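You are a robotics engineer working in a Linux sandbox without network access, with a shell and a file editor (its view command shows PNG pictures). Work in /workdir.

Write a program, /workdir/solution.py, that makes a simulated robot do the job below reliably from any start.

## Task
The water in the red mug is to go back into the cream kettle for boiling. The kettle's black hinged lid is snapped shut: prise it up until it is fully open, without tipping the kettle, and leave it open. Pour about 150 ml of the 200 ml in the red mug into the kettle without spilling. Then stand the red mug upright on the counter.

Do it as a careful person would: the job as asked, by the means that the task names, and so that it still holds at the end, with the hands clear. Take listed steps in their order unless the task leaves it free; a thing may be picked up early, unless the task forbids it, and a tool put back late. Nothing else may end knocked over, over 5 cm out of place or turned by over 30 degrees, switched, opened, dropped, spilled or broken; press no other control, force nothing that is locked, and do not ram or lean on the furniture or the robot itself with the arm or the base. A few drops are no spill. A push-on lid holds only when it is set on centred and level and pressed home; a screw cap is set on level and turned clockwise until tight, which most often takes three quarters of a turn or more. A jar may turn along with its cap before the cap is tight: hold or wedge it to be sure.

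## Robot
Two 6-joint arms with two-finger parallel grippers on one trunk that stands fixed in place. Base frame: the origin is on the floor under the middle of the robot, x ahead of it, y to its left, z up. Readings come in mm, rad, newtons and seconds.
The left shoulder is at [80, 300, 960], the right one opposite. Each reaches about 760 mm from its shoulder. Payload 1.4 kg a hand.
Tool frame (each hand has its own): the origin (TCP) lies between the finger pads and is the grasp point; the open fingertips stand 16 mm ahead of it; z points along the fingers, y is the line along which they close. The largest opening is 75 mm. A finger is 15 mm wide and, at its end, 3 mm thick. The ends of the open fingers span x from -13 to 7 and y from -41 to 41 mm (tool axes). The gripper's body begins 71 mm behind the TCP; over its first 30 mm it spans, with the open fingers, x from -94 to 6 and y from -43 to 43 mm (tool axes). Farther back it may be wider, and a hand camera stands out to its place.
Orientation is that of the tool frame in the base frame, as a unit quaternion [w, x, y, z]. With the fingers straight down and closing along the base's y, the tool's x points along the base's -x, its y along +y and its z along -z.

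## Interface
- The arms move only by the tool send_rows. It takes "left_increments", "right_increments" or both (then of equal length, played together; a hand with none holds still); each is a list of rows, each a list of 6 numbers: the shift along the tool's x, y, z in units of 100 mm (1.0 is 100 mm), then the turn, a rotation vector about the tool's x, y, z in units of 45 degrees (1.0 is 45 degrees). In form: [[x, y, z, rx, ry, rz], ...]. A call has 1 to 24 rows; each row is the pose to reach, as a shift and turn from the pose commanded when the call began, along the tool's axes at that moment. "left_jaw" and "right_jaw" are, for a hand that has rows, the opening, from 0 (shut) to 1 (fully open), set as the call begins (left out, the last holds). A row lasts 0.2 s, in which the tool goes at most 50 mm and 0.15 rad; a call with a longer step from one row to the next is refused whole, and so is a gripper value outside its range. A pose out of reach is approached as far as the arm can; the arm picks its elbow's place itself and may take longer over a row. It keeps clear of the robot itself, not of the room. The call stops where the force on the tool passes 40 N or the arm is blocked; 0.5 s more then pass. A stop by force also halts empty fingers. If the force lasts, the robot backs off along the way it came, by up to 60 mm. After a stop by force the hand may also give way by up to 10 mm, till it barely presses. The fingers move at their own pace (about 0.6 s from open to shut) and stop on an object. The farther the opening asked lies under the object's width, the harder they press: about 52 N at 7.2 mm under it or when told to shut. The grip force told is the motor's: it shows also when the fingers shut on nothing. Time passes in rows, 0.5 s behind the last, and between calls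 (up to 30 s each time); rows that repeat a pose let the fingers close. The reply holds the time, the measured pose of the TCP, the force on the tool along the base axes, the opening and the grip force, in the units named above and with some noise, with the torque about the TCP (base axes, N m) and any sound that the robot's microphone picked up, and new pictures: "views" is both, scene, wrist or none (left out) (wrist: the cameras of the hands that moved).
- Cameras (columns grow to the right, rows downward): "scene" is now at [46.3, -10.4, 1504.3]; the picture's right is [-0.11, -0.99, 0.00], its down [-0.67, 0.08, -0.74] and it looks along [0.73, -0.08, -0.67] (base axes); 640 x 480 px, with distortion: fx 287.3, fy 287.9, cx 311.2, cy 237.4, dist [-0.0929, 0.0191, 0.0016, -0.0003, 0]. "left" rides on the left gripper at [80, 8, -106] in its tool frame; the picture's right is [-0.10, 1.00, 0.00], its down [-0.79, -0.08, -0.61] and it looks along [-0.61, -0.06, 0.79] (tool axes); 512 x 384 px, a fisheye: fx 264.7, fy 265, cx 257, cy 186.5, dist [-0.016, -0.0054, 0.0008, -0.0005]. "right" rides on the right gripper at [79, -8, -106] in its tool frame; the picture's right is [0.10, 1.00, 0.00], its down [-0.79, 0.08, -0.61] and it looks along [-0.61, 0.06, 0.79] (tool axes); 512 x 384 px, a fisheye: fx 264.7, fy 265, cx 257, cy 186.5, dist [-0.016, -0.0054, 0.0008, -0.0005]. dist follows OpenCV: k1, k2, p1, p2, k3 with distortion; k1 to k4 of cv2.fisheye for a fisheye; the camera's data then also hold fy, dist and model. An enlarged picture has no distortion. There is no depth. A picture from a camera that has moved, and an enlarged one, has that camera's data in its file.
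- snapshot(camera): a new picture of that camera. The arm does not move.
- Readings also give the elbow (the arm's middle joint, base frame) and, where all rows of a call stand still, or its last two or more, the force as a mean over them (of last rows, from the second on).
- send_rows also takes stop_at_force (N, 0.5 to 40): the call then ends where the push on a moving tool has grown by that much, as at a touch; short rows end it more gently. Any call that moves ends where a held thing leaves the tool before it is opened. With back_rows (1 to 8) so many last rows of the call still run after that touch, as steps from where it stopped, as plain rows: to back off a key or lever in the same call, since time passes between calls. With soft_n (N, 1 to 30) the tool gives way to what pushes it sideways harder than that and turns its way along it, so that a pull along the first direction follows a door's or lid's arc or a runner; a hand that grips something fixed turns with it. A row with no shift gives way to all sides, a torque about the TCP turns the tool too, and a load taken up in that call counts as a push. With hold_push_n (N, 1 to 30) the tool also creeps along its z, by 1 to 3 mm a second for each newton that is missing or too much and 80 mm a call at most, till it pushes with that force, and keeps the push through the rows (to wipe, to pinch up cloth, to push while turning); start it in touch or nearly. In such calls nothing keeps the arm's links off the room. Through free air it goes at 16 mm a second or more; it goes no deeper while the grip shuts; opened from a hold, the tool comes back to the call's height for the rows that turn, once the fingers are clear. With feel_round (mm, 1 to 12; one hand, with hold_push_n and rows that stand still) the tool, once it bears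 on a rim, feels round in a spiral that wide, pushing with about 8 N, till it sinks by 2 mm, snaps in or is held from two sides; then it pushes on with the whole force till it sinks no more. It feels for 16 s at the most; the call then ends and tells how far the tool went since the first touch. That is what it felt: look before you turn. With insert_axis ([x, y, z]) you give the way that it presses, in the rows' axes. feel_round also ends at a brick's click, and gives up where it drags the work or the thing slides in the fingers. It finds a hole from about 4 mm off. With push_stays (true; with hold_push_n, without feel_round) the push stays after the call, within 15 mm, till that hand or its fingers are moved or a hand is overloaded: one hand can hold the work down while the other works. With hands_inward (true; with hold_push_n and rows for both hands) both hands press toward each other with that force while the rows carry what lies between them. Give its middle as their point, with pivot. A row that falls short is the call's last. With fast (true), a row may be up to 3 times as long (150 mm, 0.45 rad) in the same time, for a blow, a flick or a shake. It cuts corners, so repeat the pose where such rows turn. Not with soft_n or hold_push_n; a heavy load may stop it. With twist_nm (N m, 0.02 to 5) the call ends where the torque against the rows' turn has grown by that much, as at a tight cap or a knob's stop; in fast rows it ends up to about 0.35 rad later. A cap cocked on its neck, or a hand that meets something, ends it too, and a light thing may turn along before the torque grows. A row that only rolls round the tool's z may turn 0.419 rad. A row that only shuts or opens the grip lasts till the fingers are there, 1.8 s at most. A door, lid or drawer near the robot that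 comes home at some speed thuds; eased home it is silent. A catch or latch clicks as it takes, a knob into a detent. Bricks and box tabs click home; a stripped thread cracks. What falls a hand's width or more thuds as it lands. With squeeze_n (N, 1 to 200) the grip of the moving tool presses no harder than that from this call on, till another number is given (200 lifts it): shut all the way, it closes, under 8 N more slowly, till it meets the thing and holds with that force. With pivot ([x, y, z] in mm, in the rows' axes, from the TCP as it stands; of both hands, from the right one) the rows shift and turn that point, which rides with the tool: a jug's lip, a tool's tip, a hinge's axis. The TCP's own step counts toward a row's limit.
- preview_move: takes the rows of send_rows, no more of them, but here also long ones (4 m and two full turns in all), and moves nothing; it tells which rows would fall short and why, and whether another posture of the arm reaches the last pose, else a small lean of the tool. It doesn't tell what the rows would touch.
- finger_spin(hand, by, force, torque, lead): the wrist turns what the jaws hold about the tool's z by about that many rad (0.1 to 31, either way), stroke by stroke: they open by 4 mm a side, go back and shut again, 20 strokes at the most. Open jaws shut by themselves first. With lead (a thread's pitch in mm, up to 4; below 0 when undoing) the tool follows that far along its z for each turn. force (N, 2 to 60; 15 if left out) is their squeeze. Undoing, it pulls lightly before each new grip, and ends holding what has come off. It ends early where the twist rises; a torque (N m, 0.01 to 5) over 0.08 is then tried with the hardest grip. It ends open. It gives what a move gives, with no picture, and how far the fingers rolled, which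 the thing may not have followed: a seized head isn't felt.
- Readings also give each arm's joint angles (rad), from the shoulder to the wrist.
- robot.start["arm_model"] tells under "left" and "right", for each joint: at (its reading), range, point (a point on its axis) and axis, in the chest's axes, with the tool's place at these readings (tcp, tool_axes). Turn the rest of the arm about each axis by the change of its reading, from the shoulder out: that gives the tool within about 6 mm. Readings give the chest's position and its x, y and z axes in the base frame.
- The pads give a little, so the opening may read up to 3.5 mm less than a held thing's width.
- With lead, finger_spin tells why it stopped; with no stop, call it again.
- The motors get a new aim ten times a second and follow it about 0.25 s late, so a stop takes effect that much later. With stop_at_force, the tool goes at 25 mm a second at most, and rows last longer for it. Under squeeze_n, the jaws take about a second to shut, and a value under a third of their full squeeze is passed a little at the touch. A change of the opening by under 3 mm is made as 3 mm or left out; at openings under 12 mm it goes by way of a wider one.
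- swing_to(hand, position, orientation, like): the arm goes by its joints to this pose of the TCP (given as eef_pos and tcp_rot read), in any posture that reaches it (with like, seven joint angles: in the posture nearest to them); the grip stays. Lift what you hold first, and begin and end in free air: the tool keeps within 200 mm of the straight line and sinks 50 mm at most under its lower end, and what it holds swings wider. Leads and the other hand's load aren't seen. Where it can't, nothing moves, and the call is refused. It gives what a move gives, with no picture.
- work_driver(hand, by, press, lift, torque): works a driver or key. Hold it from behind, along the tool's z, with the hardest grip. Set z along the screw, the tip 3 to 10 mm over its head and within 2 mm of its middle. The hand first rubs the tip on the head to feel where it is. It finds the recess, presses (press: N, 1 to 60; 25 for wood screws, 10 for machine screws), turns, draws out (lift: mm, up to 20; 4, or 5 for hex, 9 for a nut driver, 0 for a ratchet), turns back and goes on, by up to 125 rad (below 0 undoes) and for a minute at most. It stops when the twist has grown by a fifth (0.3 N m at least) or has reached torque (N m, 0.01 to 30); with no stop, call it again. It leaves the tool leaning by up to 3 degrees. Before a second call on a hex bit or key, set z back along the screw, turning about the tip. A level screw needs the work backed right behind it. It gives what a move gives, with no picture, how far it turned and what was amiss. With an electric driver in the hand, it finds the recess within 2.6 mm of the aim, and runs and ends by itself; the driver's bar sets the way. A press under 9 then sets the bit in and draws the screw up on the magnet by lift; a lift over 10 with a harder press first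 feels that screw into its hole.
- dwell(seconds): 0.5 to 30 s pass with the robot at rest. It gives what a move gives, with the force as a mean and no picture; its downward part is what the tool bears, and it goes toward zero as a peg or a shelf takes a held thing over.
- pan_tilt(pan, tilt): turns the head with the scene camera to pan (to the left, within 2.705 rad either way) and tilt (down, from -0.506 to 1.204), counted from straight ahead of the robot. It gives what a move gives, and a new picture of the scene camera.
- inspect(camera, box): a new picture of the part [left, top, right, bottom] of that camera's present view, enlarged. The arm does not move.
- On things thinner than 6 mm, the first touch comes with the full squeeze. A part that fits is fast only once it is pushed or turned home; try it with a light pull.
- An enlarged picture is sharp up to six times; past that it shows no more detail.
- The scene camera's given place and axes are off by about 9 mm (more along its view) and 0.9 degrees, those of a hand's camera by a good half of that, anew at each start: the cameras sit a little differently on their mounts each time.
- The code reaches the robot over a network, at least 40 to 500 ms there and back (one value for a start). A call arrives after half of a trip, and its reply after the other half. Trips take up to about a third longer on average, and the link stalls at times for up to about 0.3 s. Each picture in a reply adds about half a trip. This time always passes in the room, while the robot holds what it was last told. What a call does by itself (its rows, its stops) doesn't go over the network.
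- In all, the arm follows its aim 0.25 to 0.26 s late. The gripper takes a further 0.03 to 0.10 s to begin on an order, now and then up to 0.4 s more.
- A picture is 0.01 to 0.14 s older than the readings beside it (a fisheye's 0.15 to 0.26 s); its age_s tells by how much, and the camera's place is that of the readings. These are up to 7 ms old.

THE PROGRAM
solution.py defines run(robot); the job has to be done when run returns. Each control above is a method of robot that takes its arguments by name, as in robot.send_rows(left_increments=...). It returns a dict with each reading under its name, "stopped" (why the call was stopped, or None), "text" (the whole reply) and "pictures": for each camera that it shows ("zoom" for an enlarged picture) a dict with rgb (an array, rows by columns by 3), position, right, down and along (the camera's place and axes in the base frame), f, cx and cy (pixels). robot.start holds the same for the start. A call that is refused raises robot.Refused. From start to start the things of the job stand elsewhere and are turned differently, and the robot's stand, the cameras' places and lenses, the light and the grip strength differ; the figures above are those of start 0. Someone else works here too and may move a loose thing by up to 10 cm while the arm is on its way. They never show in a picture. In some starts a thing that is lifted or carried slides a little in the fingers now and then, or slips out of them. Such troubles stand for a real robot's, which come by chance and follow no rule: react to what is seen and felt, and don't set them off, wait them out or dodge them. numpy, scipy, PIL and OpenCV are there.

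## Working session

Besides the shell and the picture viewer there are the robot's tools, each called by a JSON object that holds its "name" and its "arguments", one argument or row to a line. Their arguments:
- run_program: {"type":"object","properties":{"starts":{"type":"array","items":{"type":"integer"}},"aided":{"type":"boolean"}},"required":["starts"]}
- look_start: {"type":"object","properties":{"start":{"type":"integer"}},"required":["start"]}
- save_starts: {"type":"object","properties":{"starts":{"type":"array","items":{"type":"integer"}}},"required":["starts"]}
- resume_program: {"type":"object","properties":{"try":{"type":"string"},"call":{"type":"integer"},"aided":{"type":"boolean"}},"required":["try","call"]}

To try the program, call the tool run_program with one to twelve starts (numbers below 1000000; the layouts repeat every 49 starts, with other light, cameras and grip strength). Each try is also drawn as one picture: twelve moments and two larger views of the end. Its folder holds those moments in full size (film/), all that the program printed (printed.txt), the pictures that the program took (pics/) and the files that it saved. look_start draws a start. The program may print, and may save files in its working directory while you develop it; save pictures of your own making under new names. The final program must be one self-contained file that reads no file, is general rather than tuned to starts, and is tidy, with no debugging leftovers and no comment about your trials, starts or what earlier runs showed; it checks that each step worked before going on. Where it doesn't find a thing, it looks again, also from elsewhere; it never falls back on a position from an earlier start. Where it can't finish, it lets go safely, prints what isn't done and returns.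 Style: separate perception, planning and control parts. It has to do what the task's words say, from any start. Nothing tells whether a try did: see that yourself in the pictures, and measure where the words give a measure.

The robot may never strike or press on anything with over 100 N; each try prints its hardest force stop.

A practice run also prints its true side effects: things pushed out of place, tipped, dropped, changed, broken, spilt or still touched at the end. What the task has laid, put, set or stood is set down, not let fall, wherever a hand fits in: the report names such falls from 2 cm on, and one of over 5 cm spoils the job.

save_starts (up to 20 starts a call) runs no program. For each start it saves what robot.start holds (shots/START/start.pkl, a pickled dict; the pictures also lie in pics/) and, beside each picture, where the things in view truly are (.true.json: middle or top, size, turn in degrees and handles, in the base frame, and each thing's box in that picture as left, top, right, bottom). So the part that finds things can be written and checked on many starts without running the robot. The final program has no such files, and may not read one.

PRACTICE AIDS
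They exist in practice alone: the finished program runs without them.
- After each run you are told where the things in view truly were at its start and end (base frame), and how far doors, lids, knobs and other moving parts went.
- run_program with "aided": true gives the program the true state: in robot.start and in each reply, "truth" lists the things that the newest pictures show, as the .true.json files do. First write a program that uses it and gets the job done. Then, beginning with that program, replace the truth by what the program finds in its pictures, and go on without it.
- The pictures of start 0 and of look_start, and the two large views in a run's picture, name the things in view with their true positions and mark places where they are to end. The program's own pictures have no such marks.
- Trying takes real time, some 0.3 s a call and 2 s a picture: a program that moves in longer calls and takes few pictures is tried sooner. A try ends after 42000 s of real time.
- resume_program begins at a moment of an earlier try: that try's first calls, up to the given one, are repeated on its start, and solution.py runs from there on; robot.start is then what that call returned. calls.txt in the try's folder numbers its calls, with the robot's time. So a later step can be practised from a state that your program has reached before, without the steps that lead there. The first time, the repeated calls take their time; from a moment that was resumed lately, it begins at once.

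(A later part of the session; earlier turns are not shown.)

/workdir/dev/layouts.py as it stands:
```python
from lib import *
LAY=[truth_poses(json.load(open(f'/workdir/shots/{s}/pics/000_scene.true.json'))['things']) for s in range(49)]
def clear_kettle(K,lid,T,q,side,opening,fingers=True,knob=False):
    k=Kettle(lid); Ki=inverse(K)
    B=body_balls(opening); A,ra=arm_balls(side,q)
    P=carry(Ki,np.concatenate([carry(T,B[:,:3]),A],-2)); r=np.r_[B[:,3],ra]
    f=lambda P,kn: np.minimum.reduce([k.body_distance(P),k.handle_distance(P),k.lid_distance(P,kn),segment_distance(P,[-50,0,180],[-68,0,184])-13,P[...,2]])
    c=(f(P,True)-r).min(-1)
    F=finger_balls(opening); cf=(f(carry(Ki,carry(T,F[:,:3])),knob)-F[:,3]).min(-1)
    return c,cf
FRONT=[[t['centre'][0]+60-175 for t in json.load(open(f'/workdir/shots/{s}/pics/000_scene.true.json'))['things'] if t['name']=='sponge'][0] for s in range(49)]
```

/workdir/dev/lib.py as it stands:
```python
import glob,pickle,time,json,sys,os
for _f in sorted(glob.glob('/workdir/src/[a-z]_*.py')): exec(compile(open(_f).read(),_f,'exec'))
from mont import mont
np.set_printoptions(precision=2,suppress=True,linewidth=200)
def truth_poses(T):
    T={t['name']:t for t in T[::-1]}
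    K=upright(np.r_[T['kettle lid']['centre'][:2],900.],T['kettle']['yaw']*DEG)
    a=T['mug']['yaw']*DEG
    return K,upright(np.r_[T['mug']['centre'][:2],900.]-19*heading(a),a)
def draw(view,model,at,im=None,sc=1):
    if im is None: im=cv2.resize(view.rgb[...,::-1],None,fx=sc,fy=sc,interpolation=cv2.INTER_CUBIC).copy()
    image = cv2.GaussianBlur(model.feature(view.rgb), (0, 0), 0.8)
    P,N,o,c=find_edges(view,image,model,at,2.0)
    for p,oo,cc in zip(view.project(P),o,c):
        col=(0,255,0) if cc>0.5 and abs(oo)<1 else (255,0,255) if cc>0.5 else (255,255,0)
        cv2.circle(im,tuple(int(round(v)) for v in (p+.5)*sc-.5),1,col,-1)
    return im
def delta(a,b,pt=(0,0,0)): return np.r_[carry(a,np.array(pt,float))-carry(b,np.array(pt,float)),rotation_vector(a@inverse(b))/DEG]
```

```bash
cd /workdir; ls runs/050_start218 runs/050_start210; cut -c1-170 runs/050_start218/printed.txt | tail -50; cat dev/k9.py; cat runs/051*/printed.txt | cut -c1-200 | tail -30
```

```text
runs/050_start210:
calls.txt
film
film.png
pics
printed.txt
solution.py

runs/050_start218:
calls.txt
film
film.png
pics
printed.txt
solution.py
Trouble: the mug cannot be poured as it lies in the hand.
Trouble: the left arm was stopped: stopped in row 13 (left hand): the arm was blocked; the commanded pose is now the measured one.
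Trouble: the left arm was stopped: stopped in row 6 (left hand): the arm was blocked; the commanded pose is now the measured one.
Trouble: the left arm was stopped: stopped in row 7 (left hand): the arm was blocked; the commanded pose is now the measured one.
Trouble: the left arm was stopped: stopped in row 2 (left hand): the arm was blocked; the commanded pose is now the measured one.
Trouble: the left arm was stopped: stopped in row 7 (left hand): the arm was blocked; the commanded pose is now the measured one.
Trouble: the left arm was stopped: stopped in row 4 (left hand): the arm was blocked; the commanded pose is now the measured one.
Trouble: the left arm was stopped: stopped in row 7 (left hand): the arm was blocked; the commanded pose is now the measured one.
Trouble: the left arm was stopped: stopped in row 7 (left hand): the arm was blocked; the commanded pose is now the measured one.
Trouble: the left arm was stopped: stopped in row 2 (left hand): the arm was blocked; the commanded pose is now the measured one.
Giving up: the left arm was stopped: stopped in row 7 (left hand): the arm was blocked; the commanded pose is now the measured one. Not done: pouring, standing the mug on


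def run(robot):
    arm=Arm(robot,'left'); arm.weight=5.0; arm.load_middle=carry(inverse(HANDLE_HOLD),Mug.CENTRE)
    base=arm.read.copy()
    def swing(tool,tag):
        q=solve_joints('left',tool)[0]; cmd=q-sag('left',q,5.0,arm.load_middle); t=forward('left',cmd)[0]
        x,y,z,w=Rotation.from_matrix(t[:3,:3]).as_quat().tolist(); c0=C[0]
        r=robot.swing_to(hand='left',position=place_of(t).tolist(),orientation=[w,x,y,z],like=list(arm.joint_readings)); arm.take_readings(r); C[0]=r['clock']
        arm.command=cmd; arm.aim=q; CMD[0]=t
        print(tag,'swing dt %.1f'%(r['clock']-c0),r['stopped'],'gap %.0f'%gap(t,arm.read)[0],'off',(place_of(arm.read)-place_of(tool)).round())
    def still(n,tag,**k):
        before=arm.read; c0=C[0]
        r=robot.send_rows(left_increments=[[0]*6]*n,**k); arm.take_readings(r); C[0]=r['clock']
        print('   ',tag,n,'dt %.1f'%(r['clock']-c0),(r['stopped'] or 'ok')[:50],'gap before %.0f'%gap(CMD[0],before)[0],'moved',(place_of(arm.read)-place_of(before)).round())
        return r['stopped']
    C=[robot.start['clock']]; CMD=[None]
    up=pose(100*Z)@base
    swing(pose(30*Z)@base,'30'); swing(up,'100')
    for tag,k in (('plain',{}),('fast',dict(fast=True)),('saf',dict(stop_at_force=40)),('soft',dict(soft_n=30))):
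        for n in (1,10):
            try:
                if still(n,tag,**k): swing(up,'again')
            except robot.Refused as e: print('refused',tag,str(e)[:100])
    swing(pose(60*Z)@base,'down'); swing(up,'up'); r=robot.dwell(seconds=1); C[0]=r['clock']; print('dwell',r['stopped'])
    root=arm_root('left'); out=unit((place_of(base)-root)*(1,1,0))
    for back in (20,40,60,80,120):
        t=pose(-back*out)@up
        swing(pose(-30*Z)@t,'low'); swing(t,f'back {back}')
        still(2,'from below')
        swing(pose(30*Z)@t,'high'); swing(t,f'back {back}')
        still(2,'from above')
    r=robot.snapshot(camera='left'); print([ (t['centre'],t['tilt']) for t in r.get('truth',[]) if t['name']=='mug'], list(r.keys()))
back 20 swing dt 0.9 None gap 59 off [ 3. -2.  2.]
    from below 2 dt 1.5 stopped in row 2 (left hand): the arm was blocked; gap before 59 moved [-13.  10. -37.]
high swing dt 1.0 None gap 41 off [ 1. -2. 20.]
back 20 swing dt 1.0 None gap 73 off [  2.  -2. -13.]
    from above 2 dt 1.5 stopped in row 2 (left hand): the arm was blocked; gap before 73 moved [-12.  10. -33.]
low swing dt 1.0 None gap 64 off [ 3. -3. -4.]
back 40 swing dt 0.9 None gap 60 off [ 3. -3. -1.]
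    from below 2 dt 1.5 stopped in row 2 (left hand): the arm was blocked; gap before 60 moved [-13.  10. -36.]
high swing dt 1.0 None gap 50 off [ 2. -1.  8.]
back 40 swing dt 0.9 None gap 66 off [ 2. -2. -7.]
    from above 2 dt 1.5 stopped in row 2 (left hand): the arm was blocked; gap before 66 moved [-13.  10. -36.]
low swing dt 1.0 None gap 63 off [ 2. -3. -4.]
back 60 swing dt 0.9 None gap 62 off [ 4. -3. -4.]
    from below 2 dt 1.6 stopped in row 2 (left hand): the arm was blocked; gap before 62 moved [-14.  10. -36.]
high swing dt 0.9 None gap 56 off [ 2. -3.  2.]
back 60 swing dt 0.9 None gap 66 off [ 2. -2. -8.]
    from above 2 dt 1.5 stopped in row 2 (left hand): the arm was blocked; gap before 66 moved [-13.  11. -34.]
low swing dt 1.0 None gap 62 off [ 2. -3. -5.]
back 80 swing dt 0.9 None gap 62 off [ 3. -3. -5.]
    from below 2 dt 1.5 stopped in row 2 (left hand): the arm was blocked; gap before 62 moved [-14.  11. -34.]
high swing dt 0.9 None gap 55 off [ 4. -3.  1.]
back 80 swing dt 1.0 None gap 62 off [ 3. -2. -5.]
    from above 2 dt 1.5 stopped in row 2 (left hand): the arm was blocked; gap before 62 moved [-14.  11. -34.]
low swing dt 1.0 None gap 54 off [ 3. -3.  1.]
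back 120 swing dt 0.9 None gap 60 off [ 4. -2. -6.]
    from below 2 dt 1.5 stopped in row 2 (left hand): the arm was blocked; gap before 60 moved [-14.  11. -33.]
high swing dt 1.0 None gap 56 off [ 5. -4. -3.]
back 120 swing dt 0.9 None gap 57 off [ 2. -2. -2.]
    from above 2 dt 1.5 stopped in row 2 (left hand): the arm was blocked; gap before 57 moved [-14.  12. -35.]
[([454.0, -17.0, 1011.0], 9), ([787.0, 100.0, 947.0], 0), ([787.0, -220.0, 947.0], 0)] ['stopped', 'text', 'taken', 'truth', 'pictures']
```

```bash
cd /workdir; grep -n -i "block" runs/050_start218/calls.txt | cut -c1-200 | head -20; sed -n 100,150p runs/050_start218/calls.txt | cut -c1-140; cat dev/x_dbg.py | cut -c1-220 | head -70
```

```text
100 196.7 s send_rows
101 197.8 s send_rows
102 199.0 s send_rows
103 200.0 s send_rows
104 201.1 s send_rows
105 202.1 s send_rows
106 204.1 s send_rows
107 207.7 s send_rows
108 208.8 s send_rows
109 209.8 s send_rows
110 210.8 s send_rows
111 211.8 s send_rows
112 213.9 s send_rows
113 216.3 s send_rows
114 220.5 s send_rows
115 221.6 s pan_tilt
116 222.0 s inspect
117 226.6 s inspect
118 231.8 s send_rows
119 235.1 s send_rows
120 235.2 s inspect
121 236.3 s send_rows
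122 238.8 s send_rows
123 241.0 s send_rows
124 242.1 s send_rows
125 243.1 s send_rows
126 244.4 s send_rows
127 245.4 s send_rows
128 246.4 s send_rows
129 248.3 s send_rows
130 249.3 s send_rows
131 250.3 s send_rows
132 251.3 s send_rows
133 252.6 s send_rows
134 253.6 s send_rows
135 254.9 s send_rows
136 255.9 s send_rows
137 256.9 s send_rows
138 259.1 s send_rows
139 260.1 s send_rows
140 262.2 s send_rows
141 265.9 s send_rows
142 266.8 s swing_to
143 267.9 s pan_tilt
144 268.1 s inspect
145 275.1 s send_rows
146 276.2 s send_rows
147 278.6 s send_rows
148 279.4 s swing_to
149 280.5 s pan_tilt
150 280.8 s inspect


import pickle,builtins,base64,traceback,time as _time
np.set_printoptions(precision=1,suppress=True,linewidth=220)
_LOG=open('trace.txt','w'); LOG=[]; TRUTH={}; LAST={}; CALLS=[]; SENT=[]; SNAPS={}; JOB=[]; BASE=[0]
def trace(*a): builtins.print(*a,file=_LOG,flush=True)
def delta(a,b,pt=(0,0,0)): return np.r_[carry(a,np.array(pt,float))-carry(b,np.array(pt,float)),rotation_vector(a@inverse(b))/DEG]
def ncall(): return BASE[0]+len(CALLS)
def _take(rep):
    if 'clock' in rep and 'left_width' in rep: LAST.update(rep)
    for t in rep.get('truth',[])[::-1]:
        if t['name']=='mug' and t['centre'][0]>600 and t['yaw'] in (38,136) and t['tilt']==0 and t['centre'][0]%5==0: continue
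        TRUTH[t['name']]=t
    extra=[l for l in rep.get('text','').split('\n') if not l.startswith(('left_','right_','clock','chest','head','left joints','right joints','stops so far')) and 'picture' not in l and 'stops so far' not in l]
    if extra and 'left_width' in rep: trace('   TEXT',rep.get('clock'),[e[:220] for e in extra])
    return rep
class Spy:
    def __init__(s,r): s._r=r; s.start=_take(r.start); s.Refused=r.Refused
    def __getattr__(s,n):
        f=getattr(s._r,n)
        def g(**k):
            t=_time.time(); r=f(**k); CALLS.append((n,r.get('clock'),_time.time()-t,len(r.get('pictures') or ()))); return _take(r)
        return g
def trueK(): t=TRUTH['kettle']; return upright(np.r_[t['centre'][:2],900.]-28.5*heading(t['yaw']*DEG),t['yaw']*DEG)
def trueM(): a=TRUTH['mug']['yaw']*DEG; return upright(np.r_[TRUTH['mug']['centre'][:2],900.]-19*heading(a),a)
def _keep(tag,view,**k): LOG.append(dict(tag=tag,rgb=view.rgb,view={k:v for k,v in view.__dict__.items() if k not in('rgb','blocked')},truth=dict(TRUTH),clock=LAST.get('clock'),**k))
_search=search
def search(view,model,guess,spread,span):
    r=_search(view,model,guess,spread,span)
    trace('   look',type(model).__name__,round(r.score,2),'span',round(span),'off',delta(r.pose,guess,model.MIDDLE))
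    LOG.append(dict(rgb=view.rgb,view={k:v for k,v in view.__dict__.items() if k not in('rgb','blocked')},model=type(model).__name__,lid=getattr(model,'lid',0),guess=guess,found=r.pose,score=r.score,truth=dict(TRUTH),clo
    return r
def _plain(v): return ('__nt__',type(v).__name__,[_plain(x) for x in v]) if hasattr(v,'_fields') else ('__po__',v.side,v.__dict__) if isinstance(v,Posture) else v
def _mkpo(v): p=Posture(v[1]); p.__dict__.update(v[2]); return p
def _unplain(v): return _mkpo(v) if isinstance(v,tuple) and len(v)==3 and isinstance(v[0],str) and v[0]=='__po__' else globals()[v[1]](*[_unplain(x) for x in v[2]]) if isinstance(v,tuple) and len(v)==3 and isinstance(v[0
def snap(job):
    return deepcopy(dict(job={k:_plain(v) for k,v in job.__dict__.items() if k not in('arms','postures','head','setbacks')},found={k.__name__:v for k,v in job.head.found.items()},
        arms={s:dict({k:_plain(v) for k,v in a.__dict__.items() if k not in('robot','posture')},_posture=a.posture.__dict__) for s,a in job.arms.items()}))
def restore(job,b64):
    S=pickle.loads(base64.b64decode(b64)); BASE[0]=S['call']
    for k,v in S['job'].items(): setattr(job,k,_unplain(v))
    job.head.found={globals()[k]:v for k,v in S.get('found',{}).items()}
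    for s,d in S['arms'].items():
        job.arms[s].posture.__dict__.update(d.pop('_posture'))
        for k,v in d.items():
            if k not in('q','read','width'): setattr(job.arms[s],k,_unplain(v))
    return job
_init=Job.__init__
def _ji(s,r): _init(s,r); JOB[:]=[s]
Job.__init__=_ji
_send=Arm.send
def send(s,*a,**k):
    try: r=_send(s,*a,**k)
    finally:
        if JOB: SNAPS[ncall()]=snap(JOB[0])
    SENT.append(dict(side=s.side,q=s.q,cmd=s.command,aim=s.aim,F=r[s.side+'_force'],M=r[s.side+'_moment'],load=(s.weight,s.load_middle),raw=r[s.side+'_joint angles'],state=s.posture.state,call=ncall(),clock=r['clock'],wi
Arm.send=send
def save(): pickle.dump(dict(looks=LOG,sent=SENT,snaps=SNAPS,calls=CALLS),open('log.pkl','wb'))
def _truth():
    out=''
    if 'kettle' in TRUTH and 'kettle lid' in TRUTH: k=TRUTH['kettle']; out+=f" K{place_of(trueK())[:2].round()} y{k['yaw']} t{k['tilt']} lid {TRUTH['kettle lid']['now']}"
    if 'mug' in TRUTH: m=TRUTH['mug']; out+=f" M{m['centre']} y{m['yaw']} t{m['tilt']}"
    return out
def _now(): return f"{LAST.get('clock',0):.0f}s #{ncall()}"
def _wrap(cls,name,show=None):
    f=getattr(cls,name)
    def g(self,*a,**k):
        trace(f"{_now()} > {name}",*[x for x in a if isinstance(x,(str,float))])
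        try: r=f(self,*a,**k)
        except Exception as e: trace(f"{_now()} ! {name} {e!r}",_truth()); raise
```

```bash
cd /workdir; cat runs/051*/printed.txt | cut -c1-160 | head -24; grep -n "def run" -A3 dev/x_dbg.py | head; sed -n 70,100p dev/x_dbg.py | cut -c1-200
```

```text
30 swing dt 0.9 None gap 68 off [ 2. -1. -4.]
100 swing dt 1.0 None gap 41 off [ 1. -0. 22.]
    plain 1 dt 0.9 ok gap before 41 moved [-0.  0. -1.]
    plain 10 dt 2.6 ok gap before 42 moved [ 0.  0. -0.]
    fast 1 dt 0.8 ok gap before 42 moved [ 0. -0. -0.]
    fast 10 dt 2.6 ok gap before 42 moved [-0.  0. -0.]
    saf 1 dt 0.9 ok gap before 43 moved [ 0.  0. -0.]
    saf 10 dt 2.6 ok gap before 43 moved [ 0. -0. -0.]
    soft 1 dt 0.8 ok gap before 43 moved [ 0.  0. -0.]
    soft 10 dt 2.6 ok gap before 43 moved [ 0. -0. -0.]
down swing dt 1.0 None gap 72 off [ 1. -2. -9.]
up swing dt 1.0 None gap 45 off [ 1. -2. 18.]
dwell None
low swing dt 1.0 None gap 74 off [  1.  -1. -12.]
back 20 swing dt 0.9 None gap 59 off [ 3. -2.  2.]
    from below 2 dt 1.5 stopped in row 2 (left hand): the arm was blocked; gap before 59 moved [-13.  10. -37.]
high swing dt 1.0 None gap 41 off [ 1. -2. 20.]
back 20 swing dt 1.0 None gap 73 off [  2.  -2. -13.]
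    from above 2 dt 1.5 stopped in row 2 (left hand): the arm was blocked; gap before 73 moved [-12.  10. -33.]
low swing dt 1.0 None gap 64 off [ 3. -3. -4.]
back 40 swing dt 0.9 None gap 60 off [ 3. -3. -1.]
    from below 2 dt 1.5 stopped in row 2 (left hand): the arm was blocked; gap before 60 moved [-13.  10. -36.]
high swing dt 1.0 None gap 50 off [ 2. -1.  8.]
back 40 swing dt 0.9 None gap 66 off [ 2. -2. -7.]
75:    def run(robot):
76-        t=_time.time()
77-        try: f(Spy(robot))
78-        except Exception: trace(traceback.format_exc()); raise
        except Exception as e: trace(f"{_now()} ! {name} {e!r}",_truth()); raise
        trace(f"{_now()} < {name}",show(self,r,*a) if show else '',_truth()); return r
    setattr(cls,name,g)
_p=lambda T: f'{place_of(T)[:2].round()} {yaw_of(T)/DEG:.0f}'
def guarded(f):
    def run(robot):
        t=_time.time()
        try: f(Spy(robot))
        except Exception: trace(traceback.format_exc()); raise
        finally: trace('real',round(_time.time()-t),'calls',len(CALLS),'in calls',round(sum(c[2] for c in CALLS))); save()
    return run
```

View /workdir/runs/050_start218/film.png

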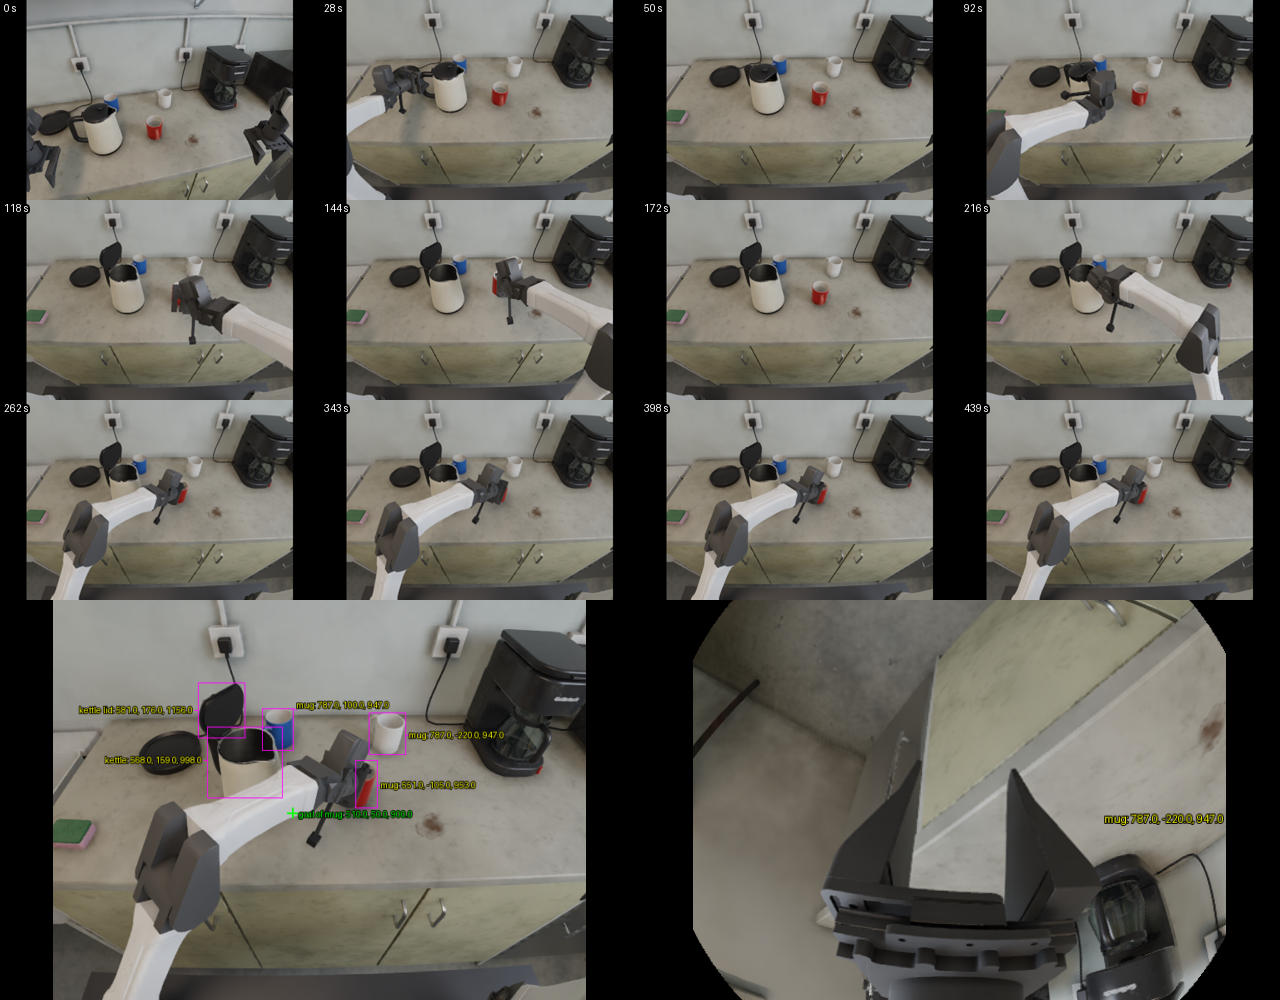

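```bash
cd /workdir; timeout 500 dev/r b8 2>&1 | cut -c1-260 | tail -18; grep -n "def weight_with" -A3 src/c_things.py; grep -n "class Posture" -A50 src/d_percept.py | head -70
```

```text
048_start202 [(69, 41, 64, 144, [9.0, 15.0, -26.0]), (77, 48, 73, 187, [9.0, 17.0, -27.0]), (77, 48, 72, 232, [9.0, 16.0, -27.0]), (72, 43, 68, 270, [8.0, 16.0, -28.0]), (57, 35, 66, 275, [0.0, -7.0, -22.0])]
049_start202 [(70, 44, 68, 90, [10.0, 15.0, -25.0]), (59, 35, 55, 95, [1.0, -6.0, -24.0])]
((77, 48, 73, 187, [9.0, 17.0, -27.0]), '048_start202')
((70, 57, 80, 103, [-1.0, 9.0, -11.0]), '039_start116')
((70, 44, 68, 90, [10.0, 15.0, -25.0]), '049_start202')
((69, 48, 73, 102, [1.0, 14.0, -18.0]), '045_start131')
((65, 51, 65, 117, [2.0, 7.0, -13.0]), '045_start133')
((64, 50, 64, 137, [-1.0, 13.0, -11.0]), '045_start142')
((63, 51, 61, 79, [-4.0, 5.0, -11.0]), '039_start126')
((63, 49, 62, 157, [-2.0, 6.0, -13.0]), '034_start68')
((63, 49, 59, 82, [-4.0, 5.0, -12.0]), '039_start130')
((62, 54, 63, 112, [-3.0, 8.0, -6.0]), '045_start143')
((62, 43, 61, 144, [-5.0, 8.0, -17.0]), '034_start56')
((58, 42, 54, 98, [2.0, 5.0, -16.0]), '036_start109')
((57, 52, 51, 135, [-6.0, -1.0, -4.0]), '039_start121')
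((57, 48, 59, 61, [-7.0, 1.0, -7.0]), '040_start115')
[77, 70, 70, 69, 65, 64, 63, 63, 63, 62, 62, 58, 57, 57, 57, 57, 56, 56, 55, 55, 55, 54, 54, 54, 53, 53, 53, 52, 52, 51, 51, 50, 50, 49, 49, 49, 49, 49, 48, 46, 44, 42, 41, 41, 32, 31, 26]
145:    def weight_with(cls, water):
146-        return cls.WEIGHT + cls.WEIGHT_PER_ML * water
147-
148-    def body_distance(self, points):
295:class Posture:
296-    """An arm's kinematics, with what its camera has shown of how the true pose differs from the read one.
297-
298-    A Kalman filter holds an offset for each joint, and a shift and turn of the tool that drift as it moves.
299-    """
300-
301-    def __init__(self, side):
302-        self.side, self.state = side, np.zeros(12)
303-        self.spread = np.diag(np.square(np.r_[[2.5 * DEG] * 6, [8.0] * 3, [1.0 * DEG] * 3]))
304-
305-    def tool(self, q, state=None):
306-        state = self.state if state is None else state
307-        return forward(self.side, q + state[..., :6])[0] @ pose(state[..., 6:9], rotation(state[..., 9:]))
308-
309-    def joints(self, tool):
310-        """The joint angles for tool poses, and how far they stay from any limit (in degrees, or 2 mm of reach)."""
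311-        q, spare = solve_joints(self.side, tool @ inverse(pose(self.state[6:9], rotation(self.state[9:]))), 12 * DEG)
312-        q = q - self.state[:6]
313-        return q, np.minimum(np.minimum(q - JOINT_LOW, JOINT_HIGH - q).min(-1) / DEG, spare / 2)
314-
315-    def loosen(self, shift, turn):
316-        self.spread[6:, 6:] += spread_of(shift, turn, turn)
317-
318-    def sensitivity(self, q, point):
319-        """How a point that rides with the tool shifts and turns with each part of the state."""
320-        tool = self.tool(q)
321-        return offset_of(self.tool(q, self.state + 1e-4 * np.eye(12)), tool, carry(inverse(tool), point)).T / 1e-4
322-
323-    def spread_at(self, q, point):
324-        rows = self.sensitivity(q, point)
325-        return rows @ self.spread @ rows.T
326-
327-    def learn(self, q, model, expected, spread, sighting):
328-        """Takes in that a thing, expected at a pose with this spread in all, was seen elsewhere."""
329-        rows, stiffness = self.sensitivity(q, carry(expected, model.MIDDLE)), np.linalg.inv(spread)
330-        gain = self.spread @ rows.T @ stiffness
331-        self.state = self.state - gain @ offset_of(sighting.pose, expected, model.MIDDLE)
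332-        self.spread = self.spread - gain @ (spread - np.linalg.inv(stiffness + sighting.firmness / 8)) @ gain.T
```

```bash
cd /workdir; cat dev/m1.py | cut -c1-200; cat dev/mall.sh; cat dev/ed.py; cat dev/su.sh
```

```text
# kinematic mock of the whole job
from layouts import *
import traceback
rng=np.random.default_rng(0)
class W: pass
class Mock:
    class Refused(Exception): pass
    def __init__(s,start):
        st=pickle.load(open(f'shots/{start}/start.pkl','rb')); s.T={}; s.w={h:75. for h in SIDE}; s.clock=0; s.n=0; s.wet=0
        for h in SIDE:
            w,x,y,z=st[h+'_tcp_rot']; s.T[h]=pose(st[h+'_eef_pos'],Rotation.from_quat([x,y,z,w]).as_matrix())
        s.start=s.reply()
    def reply(s):
        r=dict(stopped=None)
        for h in SIDE:
            x,y,z,w=Rotation.from_matrix(s.T[h][:3,:3]).as_quat(); r.update({h+'_eef_pos':place_of(s.T[h]),h+'_tcp_rot':[w,x,y,z],h+'_width':s.w[h],h+'_joint angles':[0]*7})
        return r
    def send_rows(s,**k):
        for h in SIDE:
            if h+'_increments' in k:
                rows=np.array(k[h+'_increments']); assert len(rows)<=24; s.clock+=0.2*len(rows)+0.7; s.n+=1
                if W.job.taken: s.wet+=0.2*len(rows)+0.7
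                P=pose(rows[:,:3]*100,rotation(rows[:,3:]*45*DEG)); a,b=gap(np.r_[[np.eye(4)],P[:-1]],P); assert a.max()<=50 and b.max()<=0.15
                s.T[h]=s.T[h]@P[-1]
                if h+'_jaw' in k: s.w[h]=k[h+'_jaw']*75
        return s.reply()
Arm.lead=lambda s,q,w: 0*q+0*np.reshape(w,(-1,1))
class V:
    def past(s,*a): return s
Arm.view=lambda s: (s.send([s.aim]*2),V())[1]
Arm.sight=lambda s,v,m,e,sp,least=0: e
def grip(s,a,b): s.send([s.aim]*6,(a+b)/2)
Arm.grip=grip
Arm.holding=lambda s,v,h: pose((-2.5,0,2.5))@HANDLE_HOLD@pose(axes=rotation(-W.droop*DEG*Y))
def set_down(s,tool): s.settle(pose(25*Z)@tool,3); s.move(tool,5); s.bear(0.); s.move(tool,5); return gap(s.tool,tool)[0]
Arm.set_down=set_down
class Wide: eye=np.array([46.,-10,1504])
def turn(s,*a): s.wide=Wide
Head.turn=turn
def noisy(T,k=1): return upright(place_of(T)+k*np.r_[W.bias+rng.normal(size=2)*2,0],yaw_of(T)+k*rng.normal()*1*DEG)
Head.find_kettle=lambda s:(noisy(W.K),W.lid)
Head.find_mug=lambda s:(noisy(W.M),200.)
Head.find_front=lambda s:W.front+W.bias[0]
Head.sees_moved=lambda s,*a:False
Head.read_water=lambda s,m:50.
import lib
lib.lid_rises=lambda *a: True
_slide=Job.slide
def slide(s,name,plan):
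    old=getattr(s.room,name); _slide(s,name,plan); goal=plan.goal; k='K' if name=='kettle' else 'M'; T=getattr(W,k)
    got=between(old,goal,rng.uniform(0.88,1.0)); setattr(W,k,upright(place_of(T)+place_of(got)-place_of(old)+np.r_[rng.normal(size=2)*6,0],yaw_of(T)+yaw_of(got)-yaw_of(old))); W.log.append(f'{k}{plan.
Job.slide=slide
_ol=Job.open_lid
def ol(s,p): _ol(s,p); W.lid=Lid.FULLY_OPEN; W.log.append(f'lid{p.side[0]}{p.askew()/DEG:.0f}/{p.steep/DEG:.0f}')
Job.open_lid=ol
_tip=Job.tip
def tip(s,a,p,*x): _tip(s,a,p,*x); W.log.append(f'hang{hanging(a.posture,s.pouring_tools(p,np.array([0,25,38])*DEG),s.hold).max():.0f} tip{a.side[0]}{(np.array(p)/[DEG,DEG,1,1]).round().astype(int)}')
Job.tip=tip
_sw=Job.gauge_water
def sw(s,a):
    _sw(s,a)
    if not s.gauged: W.log.append('NOSHOW')
Job.gauge_water=sw
_sm=Job.stand_mug
def sm(s):
    old=s.taken.place; _sm(s); new=s.room.mug
    W.M=upright(place_of(W.M)+place_of(new)-place_of(old),yaw_of(W.M)+yaw_of(new)-yaw_of(old)); W.log.append(f'stand{gap(old,new)[0]:.0f}/{gap(old,new)[1]/DEG:.0f}')
Job.stand_mug=sm
import builtins
lib.print=lambda *a: W.log.append(' '.join(map(str,a)))
lib.MOST_TROUBLES=3
seed=int(os.environ.get('SEED',0))
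for st in map(int,sys.argv[1:]):
    rng=np.random.default_rng(st+100*seed); W.K,W.M=LAY[st]; W.lid=0.; W.front=FRONT[st]; W.log=[]; W.bias=rng.normal(size=2)*11; W.droop=rng.uniform(-2,7); t=time.time(); r=Mock(st); W.job=Job(r)
    for po in W.job.postures.values(): po.state=np.r_[rng.normal(size=6)*1.2*DEG,rng.normal(size=3)*5,np.zeros(3)]
    try: W.job.run(); res='ok'
    except Trouble as e: res=f'GIVE UP {e}'
    except Exception: res=' / '.join(traceback.format_exc().strip().split('\n')[-3:])
    K0=LAY[st][0]
    builtins.print(st,res,' '.join(W.log),f'| K {norm(carry(W.K,28*X)-carry(K0,28*X)):.0f} {gap(W.K,K0)[1]/DEG:.0f} | relx {W.M[0,3]-W.front-175:.0f} | {r.clock:.0f}s wet {r.wet:.0f} n {r.n} cpu {time
#!/bin/bash
cd /workdir; export OMP_NUM_THREADS=1 OPENBLAS_NUM_THREADS=1
dev/r m1 $(seq 0 2 48) > out/m1a.txt 2>&1 & dev/r m1 $(seq 1 2 48) > out/m1b.txt 2>&1; wait; cat out/m1a.txt out/m1b.txt | sort -n | cut -c1-330
def sub(f,a,b):
    f='/workdir/'+f; s=open(f).read(); assert s.count(a)==1,(f,a,s.count(a)); open(f,'w').write(s.replace(a,b))
def between(f,a,b,new):
    f='/workdir/'+f; s=open(f).read(); assert s.count(a)==1,(f,a,s.count(a)); i=s.index(a); j=s.index(b,i) if b else len(s); open(f,'w').write(s[:i]+new+s[j:])
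#!/bin/bash
# su.sh RUN... : key lines
for r in "$@"; do echo "== $r"; grep -h " < slide\| < open_lid\| < tip\|flow est\| < gauge_water\| < set_down\| ! \|PRINT\|TEXT\|sees_moved True\|^real\|Error\|hold None" /workdir/runs/$r/trace.txt | sed 's/  K\[/ K[/; s/\.0,/,/g; s/\.0\]/]/g; s/\(\.[0-9]\)[0-9]\{4,\}/\1/g' | cut -c1-${W:-190}; done
```

```bash
cd /workdir; cat src/[a-h]_*.py | cmp - out/final_v2.py && echo "src = v2"; cmp solution.py out/final_v2.py && echo "solution = v2"; grep -n "\.send(\|\.play(\|\*\*options\|views=" src/*.py dev/j?.py | cut -c1-150; grep -n "WEIGHT" src/c_things.py | head -3; grep -n "class View" -A22 src/*.py | cut -c1-150
```

```text
src = v2
solution = v2
src/g_control.py:45:    def send(self, aims, opening=None, weights=None, **options):
src/g_control.py:62:            reply = self.robot.send_rows(**{self.side + "_increments": rows.tolist()}, **options)
src/g_control.py:90:    def play(self, path, pace, **options):
src/g_control.py:105:        return self.send(aims, **options)
src/g_control.py:107:    def follow(self, tools, pace=20, **options):
src/g_control.py:109:        return self.play(self.posture.joints(straight_path(np.r_[[self.target], tools]))[0], pace, **options)
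src/g_control.py:111:    def move(self, tool, pace=20, **options):
src/g_control.py:112:        return self.follow([tool], pace, **options)
src/g_control.py:118:        self.play(route, 40, opening=opening)
src/g_control.py:131:            self.play([self.aim], 10)
src/g_control.py:136:        self.send([self.aim] * 6, weights=np.linspace(self.weight, weight, 7)[1:])
src/g_control.py:160:        self.play([self.q], 10)
src/g_control.py:164:        self.send([self.aim] * 6, opening)
src/g_control.py:167:        self.send([self.aim] * 6, 0)
src/g_control.py:178:        picture = self.send([self.aim] * 2, views="wrist")["pictures"][self.side]
src/h_job.py:112:            arm.play(np.linspace(arm.aim, parked_joints(arm.side), 30)[1:], 42)
src/h_job.py:314:        arm.send(aims, weights=Mug.weight_with(waters))
src/h_job.py:315:        arm.send(np.r_[aims[-3:], aims[[5, 3, 2, 1, 0, 0, 0]]])
dev/j0.py:32:        r=_s2(s,aims,opening,weights,views='wrist',**k); _keep('flow',View(r['pictures'][s.side])); J=JOB[0]
130:    WEIGHT, WEIGHT_PER_ML = 3.0, 0.00981  # N
146:        return cls.WEIGHT + cls.WEIGHT_PER_ML * water
src/d_percept.py:7:class View:
src/d_percept.py-8-    """A picture with its camera. `blocked` tells which points the robot itself hides."""
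src/d_percept.py-9-
src/d_percept.py-10-    def __init__(self, picture, moved=np.eye(4), blocked=None):
src/d_percept.py-11-        self.rgb, self.blocked = picture["rgb"], blocked
src/d_percept.py-12-        self.pose = moved @ pose(picture["position"], np.array([picture[k] for k in ("right", "down", "along")]).T)
src/d_percept.py-13-        self.eye = place_of(self.pose)
src/d_percept.py-14-        self.focal = np.array([picture["f"], picture.get("fy", picture["f"])])
src/d_percept.py-15-        self.centre = np.array([picture["cx"], picture["cy"]])
src/d_percept.py-16-        self.lens = np.array(picture.get("dist", np.zeros(5)), float)
src/d_percept.py-17-        self.fisheye = picture.get("model") == "fisheye"
src/d_percept.py-18-        self.size = np.array(self.rgb.shape[1::-1])
src/d_percept.py-19-
src/d_percept.py-20-    def project(self, points):
src/d_percept.py-21-        c = (np.asarray(points, float) - self.eye) @ self.pose[:3, :3]
src/d_percept.py-22-        k = self.lens
src/d_percept.py-23-        if self.fisheye:
src/d_percept.py-24-            radius = norm(c[..., :2]) + 1e-9
src/d_percept.py-25-            angle = np.arctan2(radius, c[..., 2])
src/d_percept.py-26-            a2 = np.minimum(angle, 1.5) ** 2
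src/d_percept.py-27-            flat = c[..., :2] * (angle * (1 + a2 * (k[0] + a2 * (k[1] + a2 * (k[2] + a2 * k[3])))) / radius)[..., None]
src/d_percept.py-28-        else:
src/d_percept.py-29-            x, y = (c[..., i] / np.maximum(c[..., 2], 1) for i in (0, 1))
```

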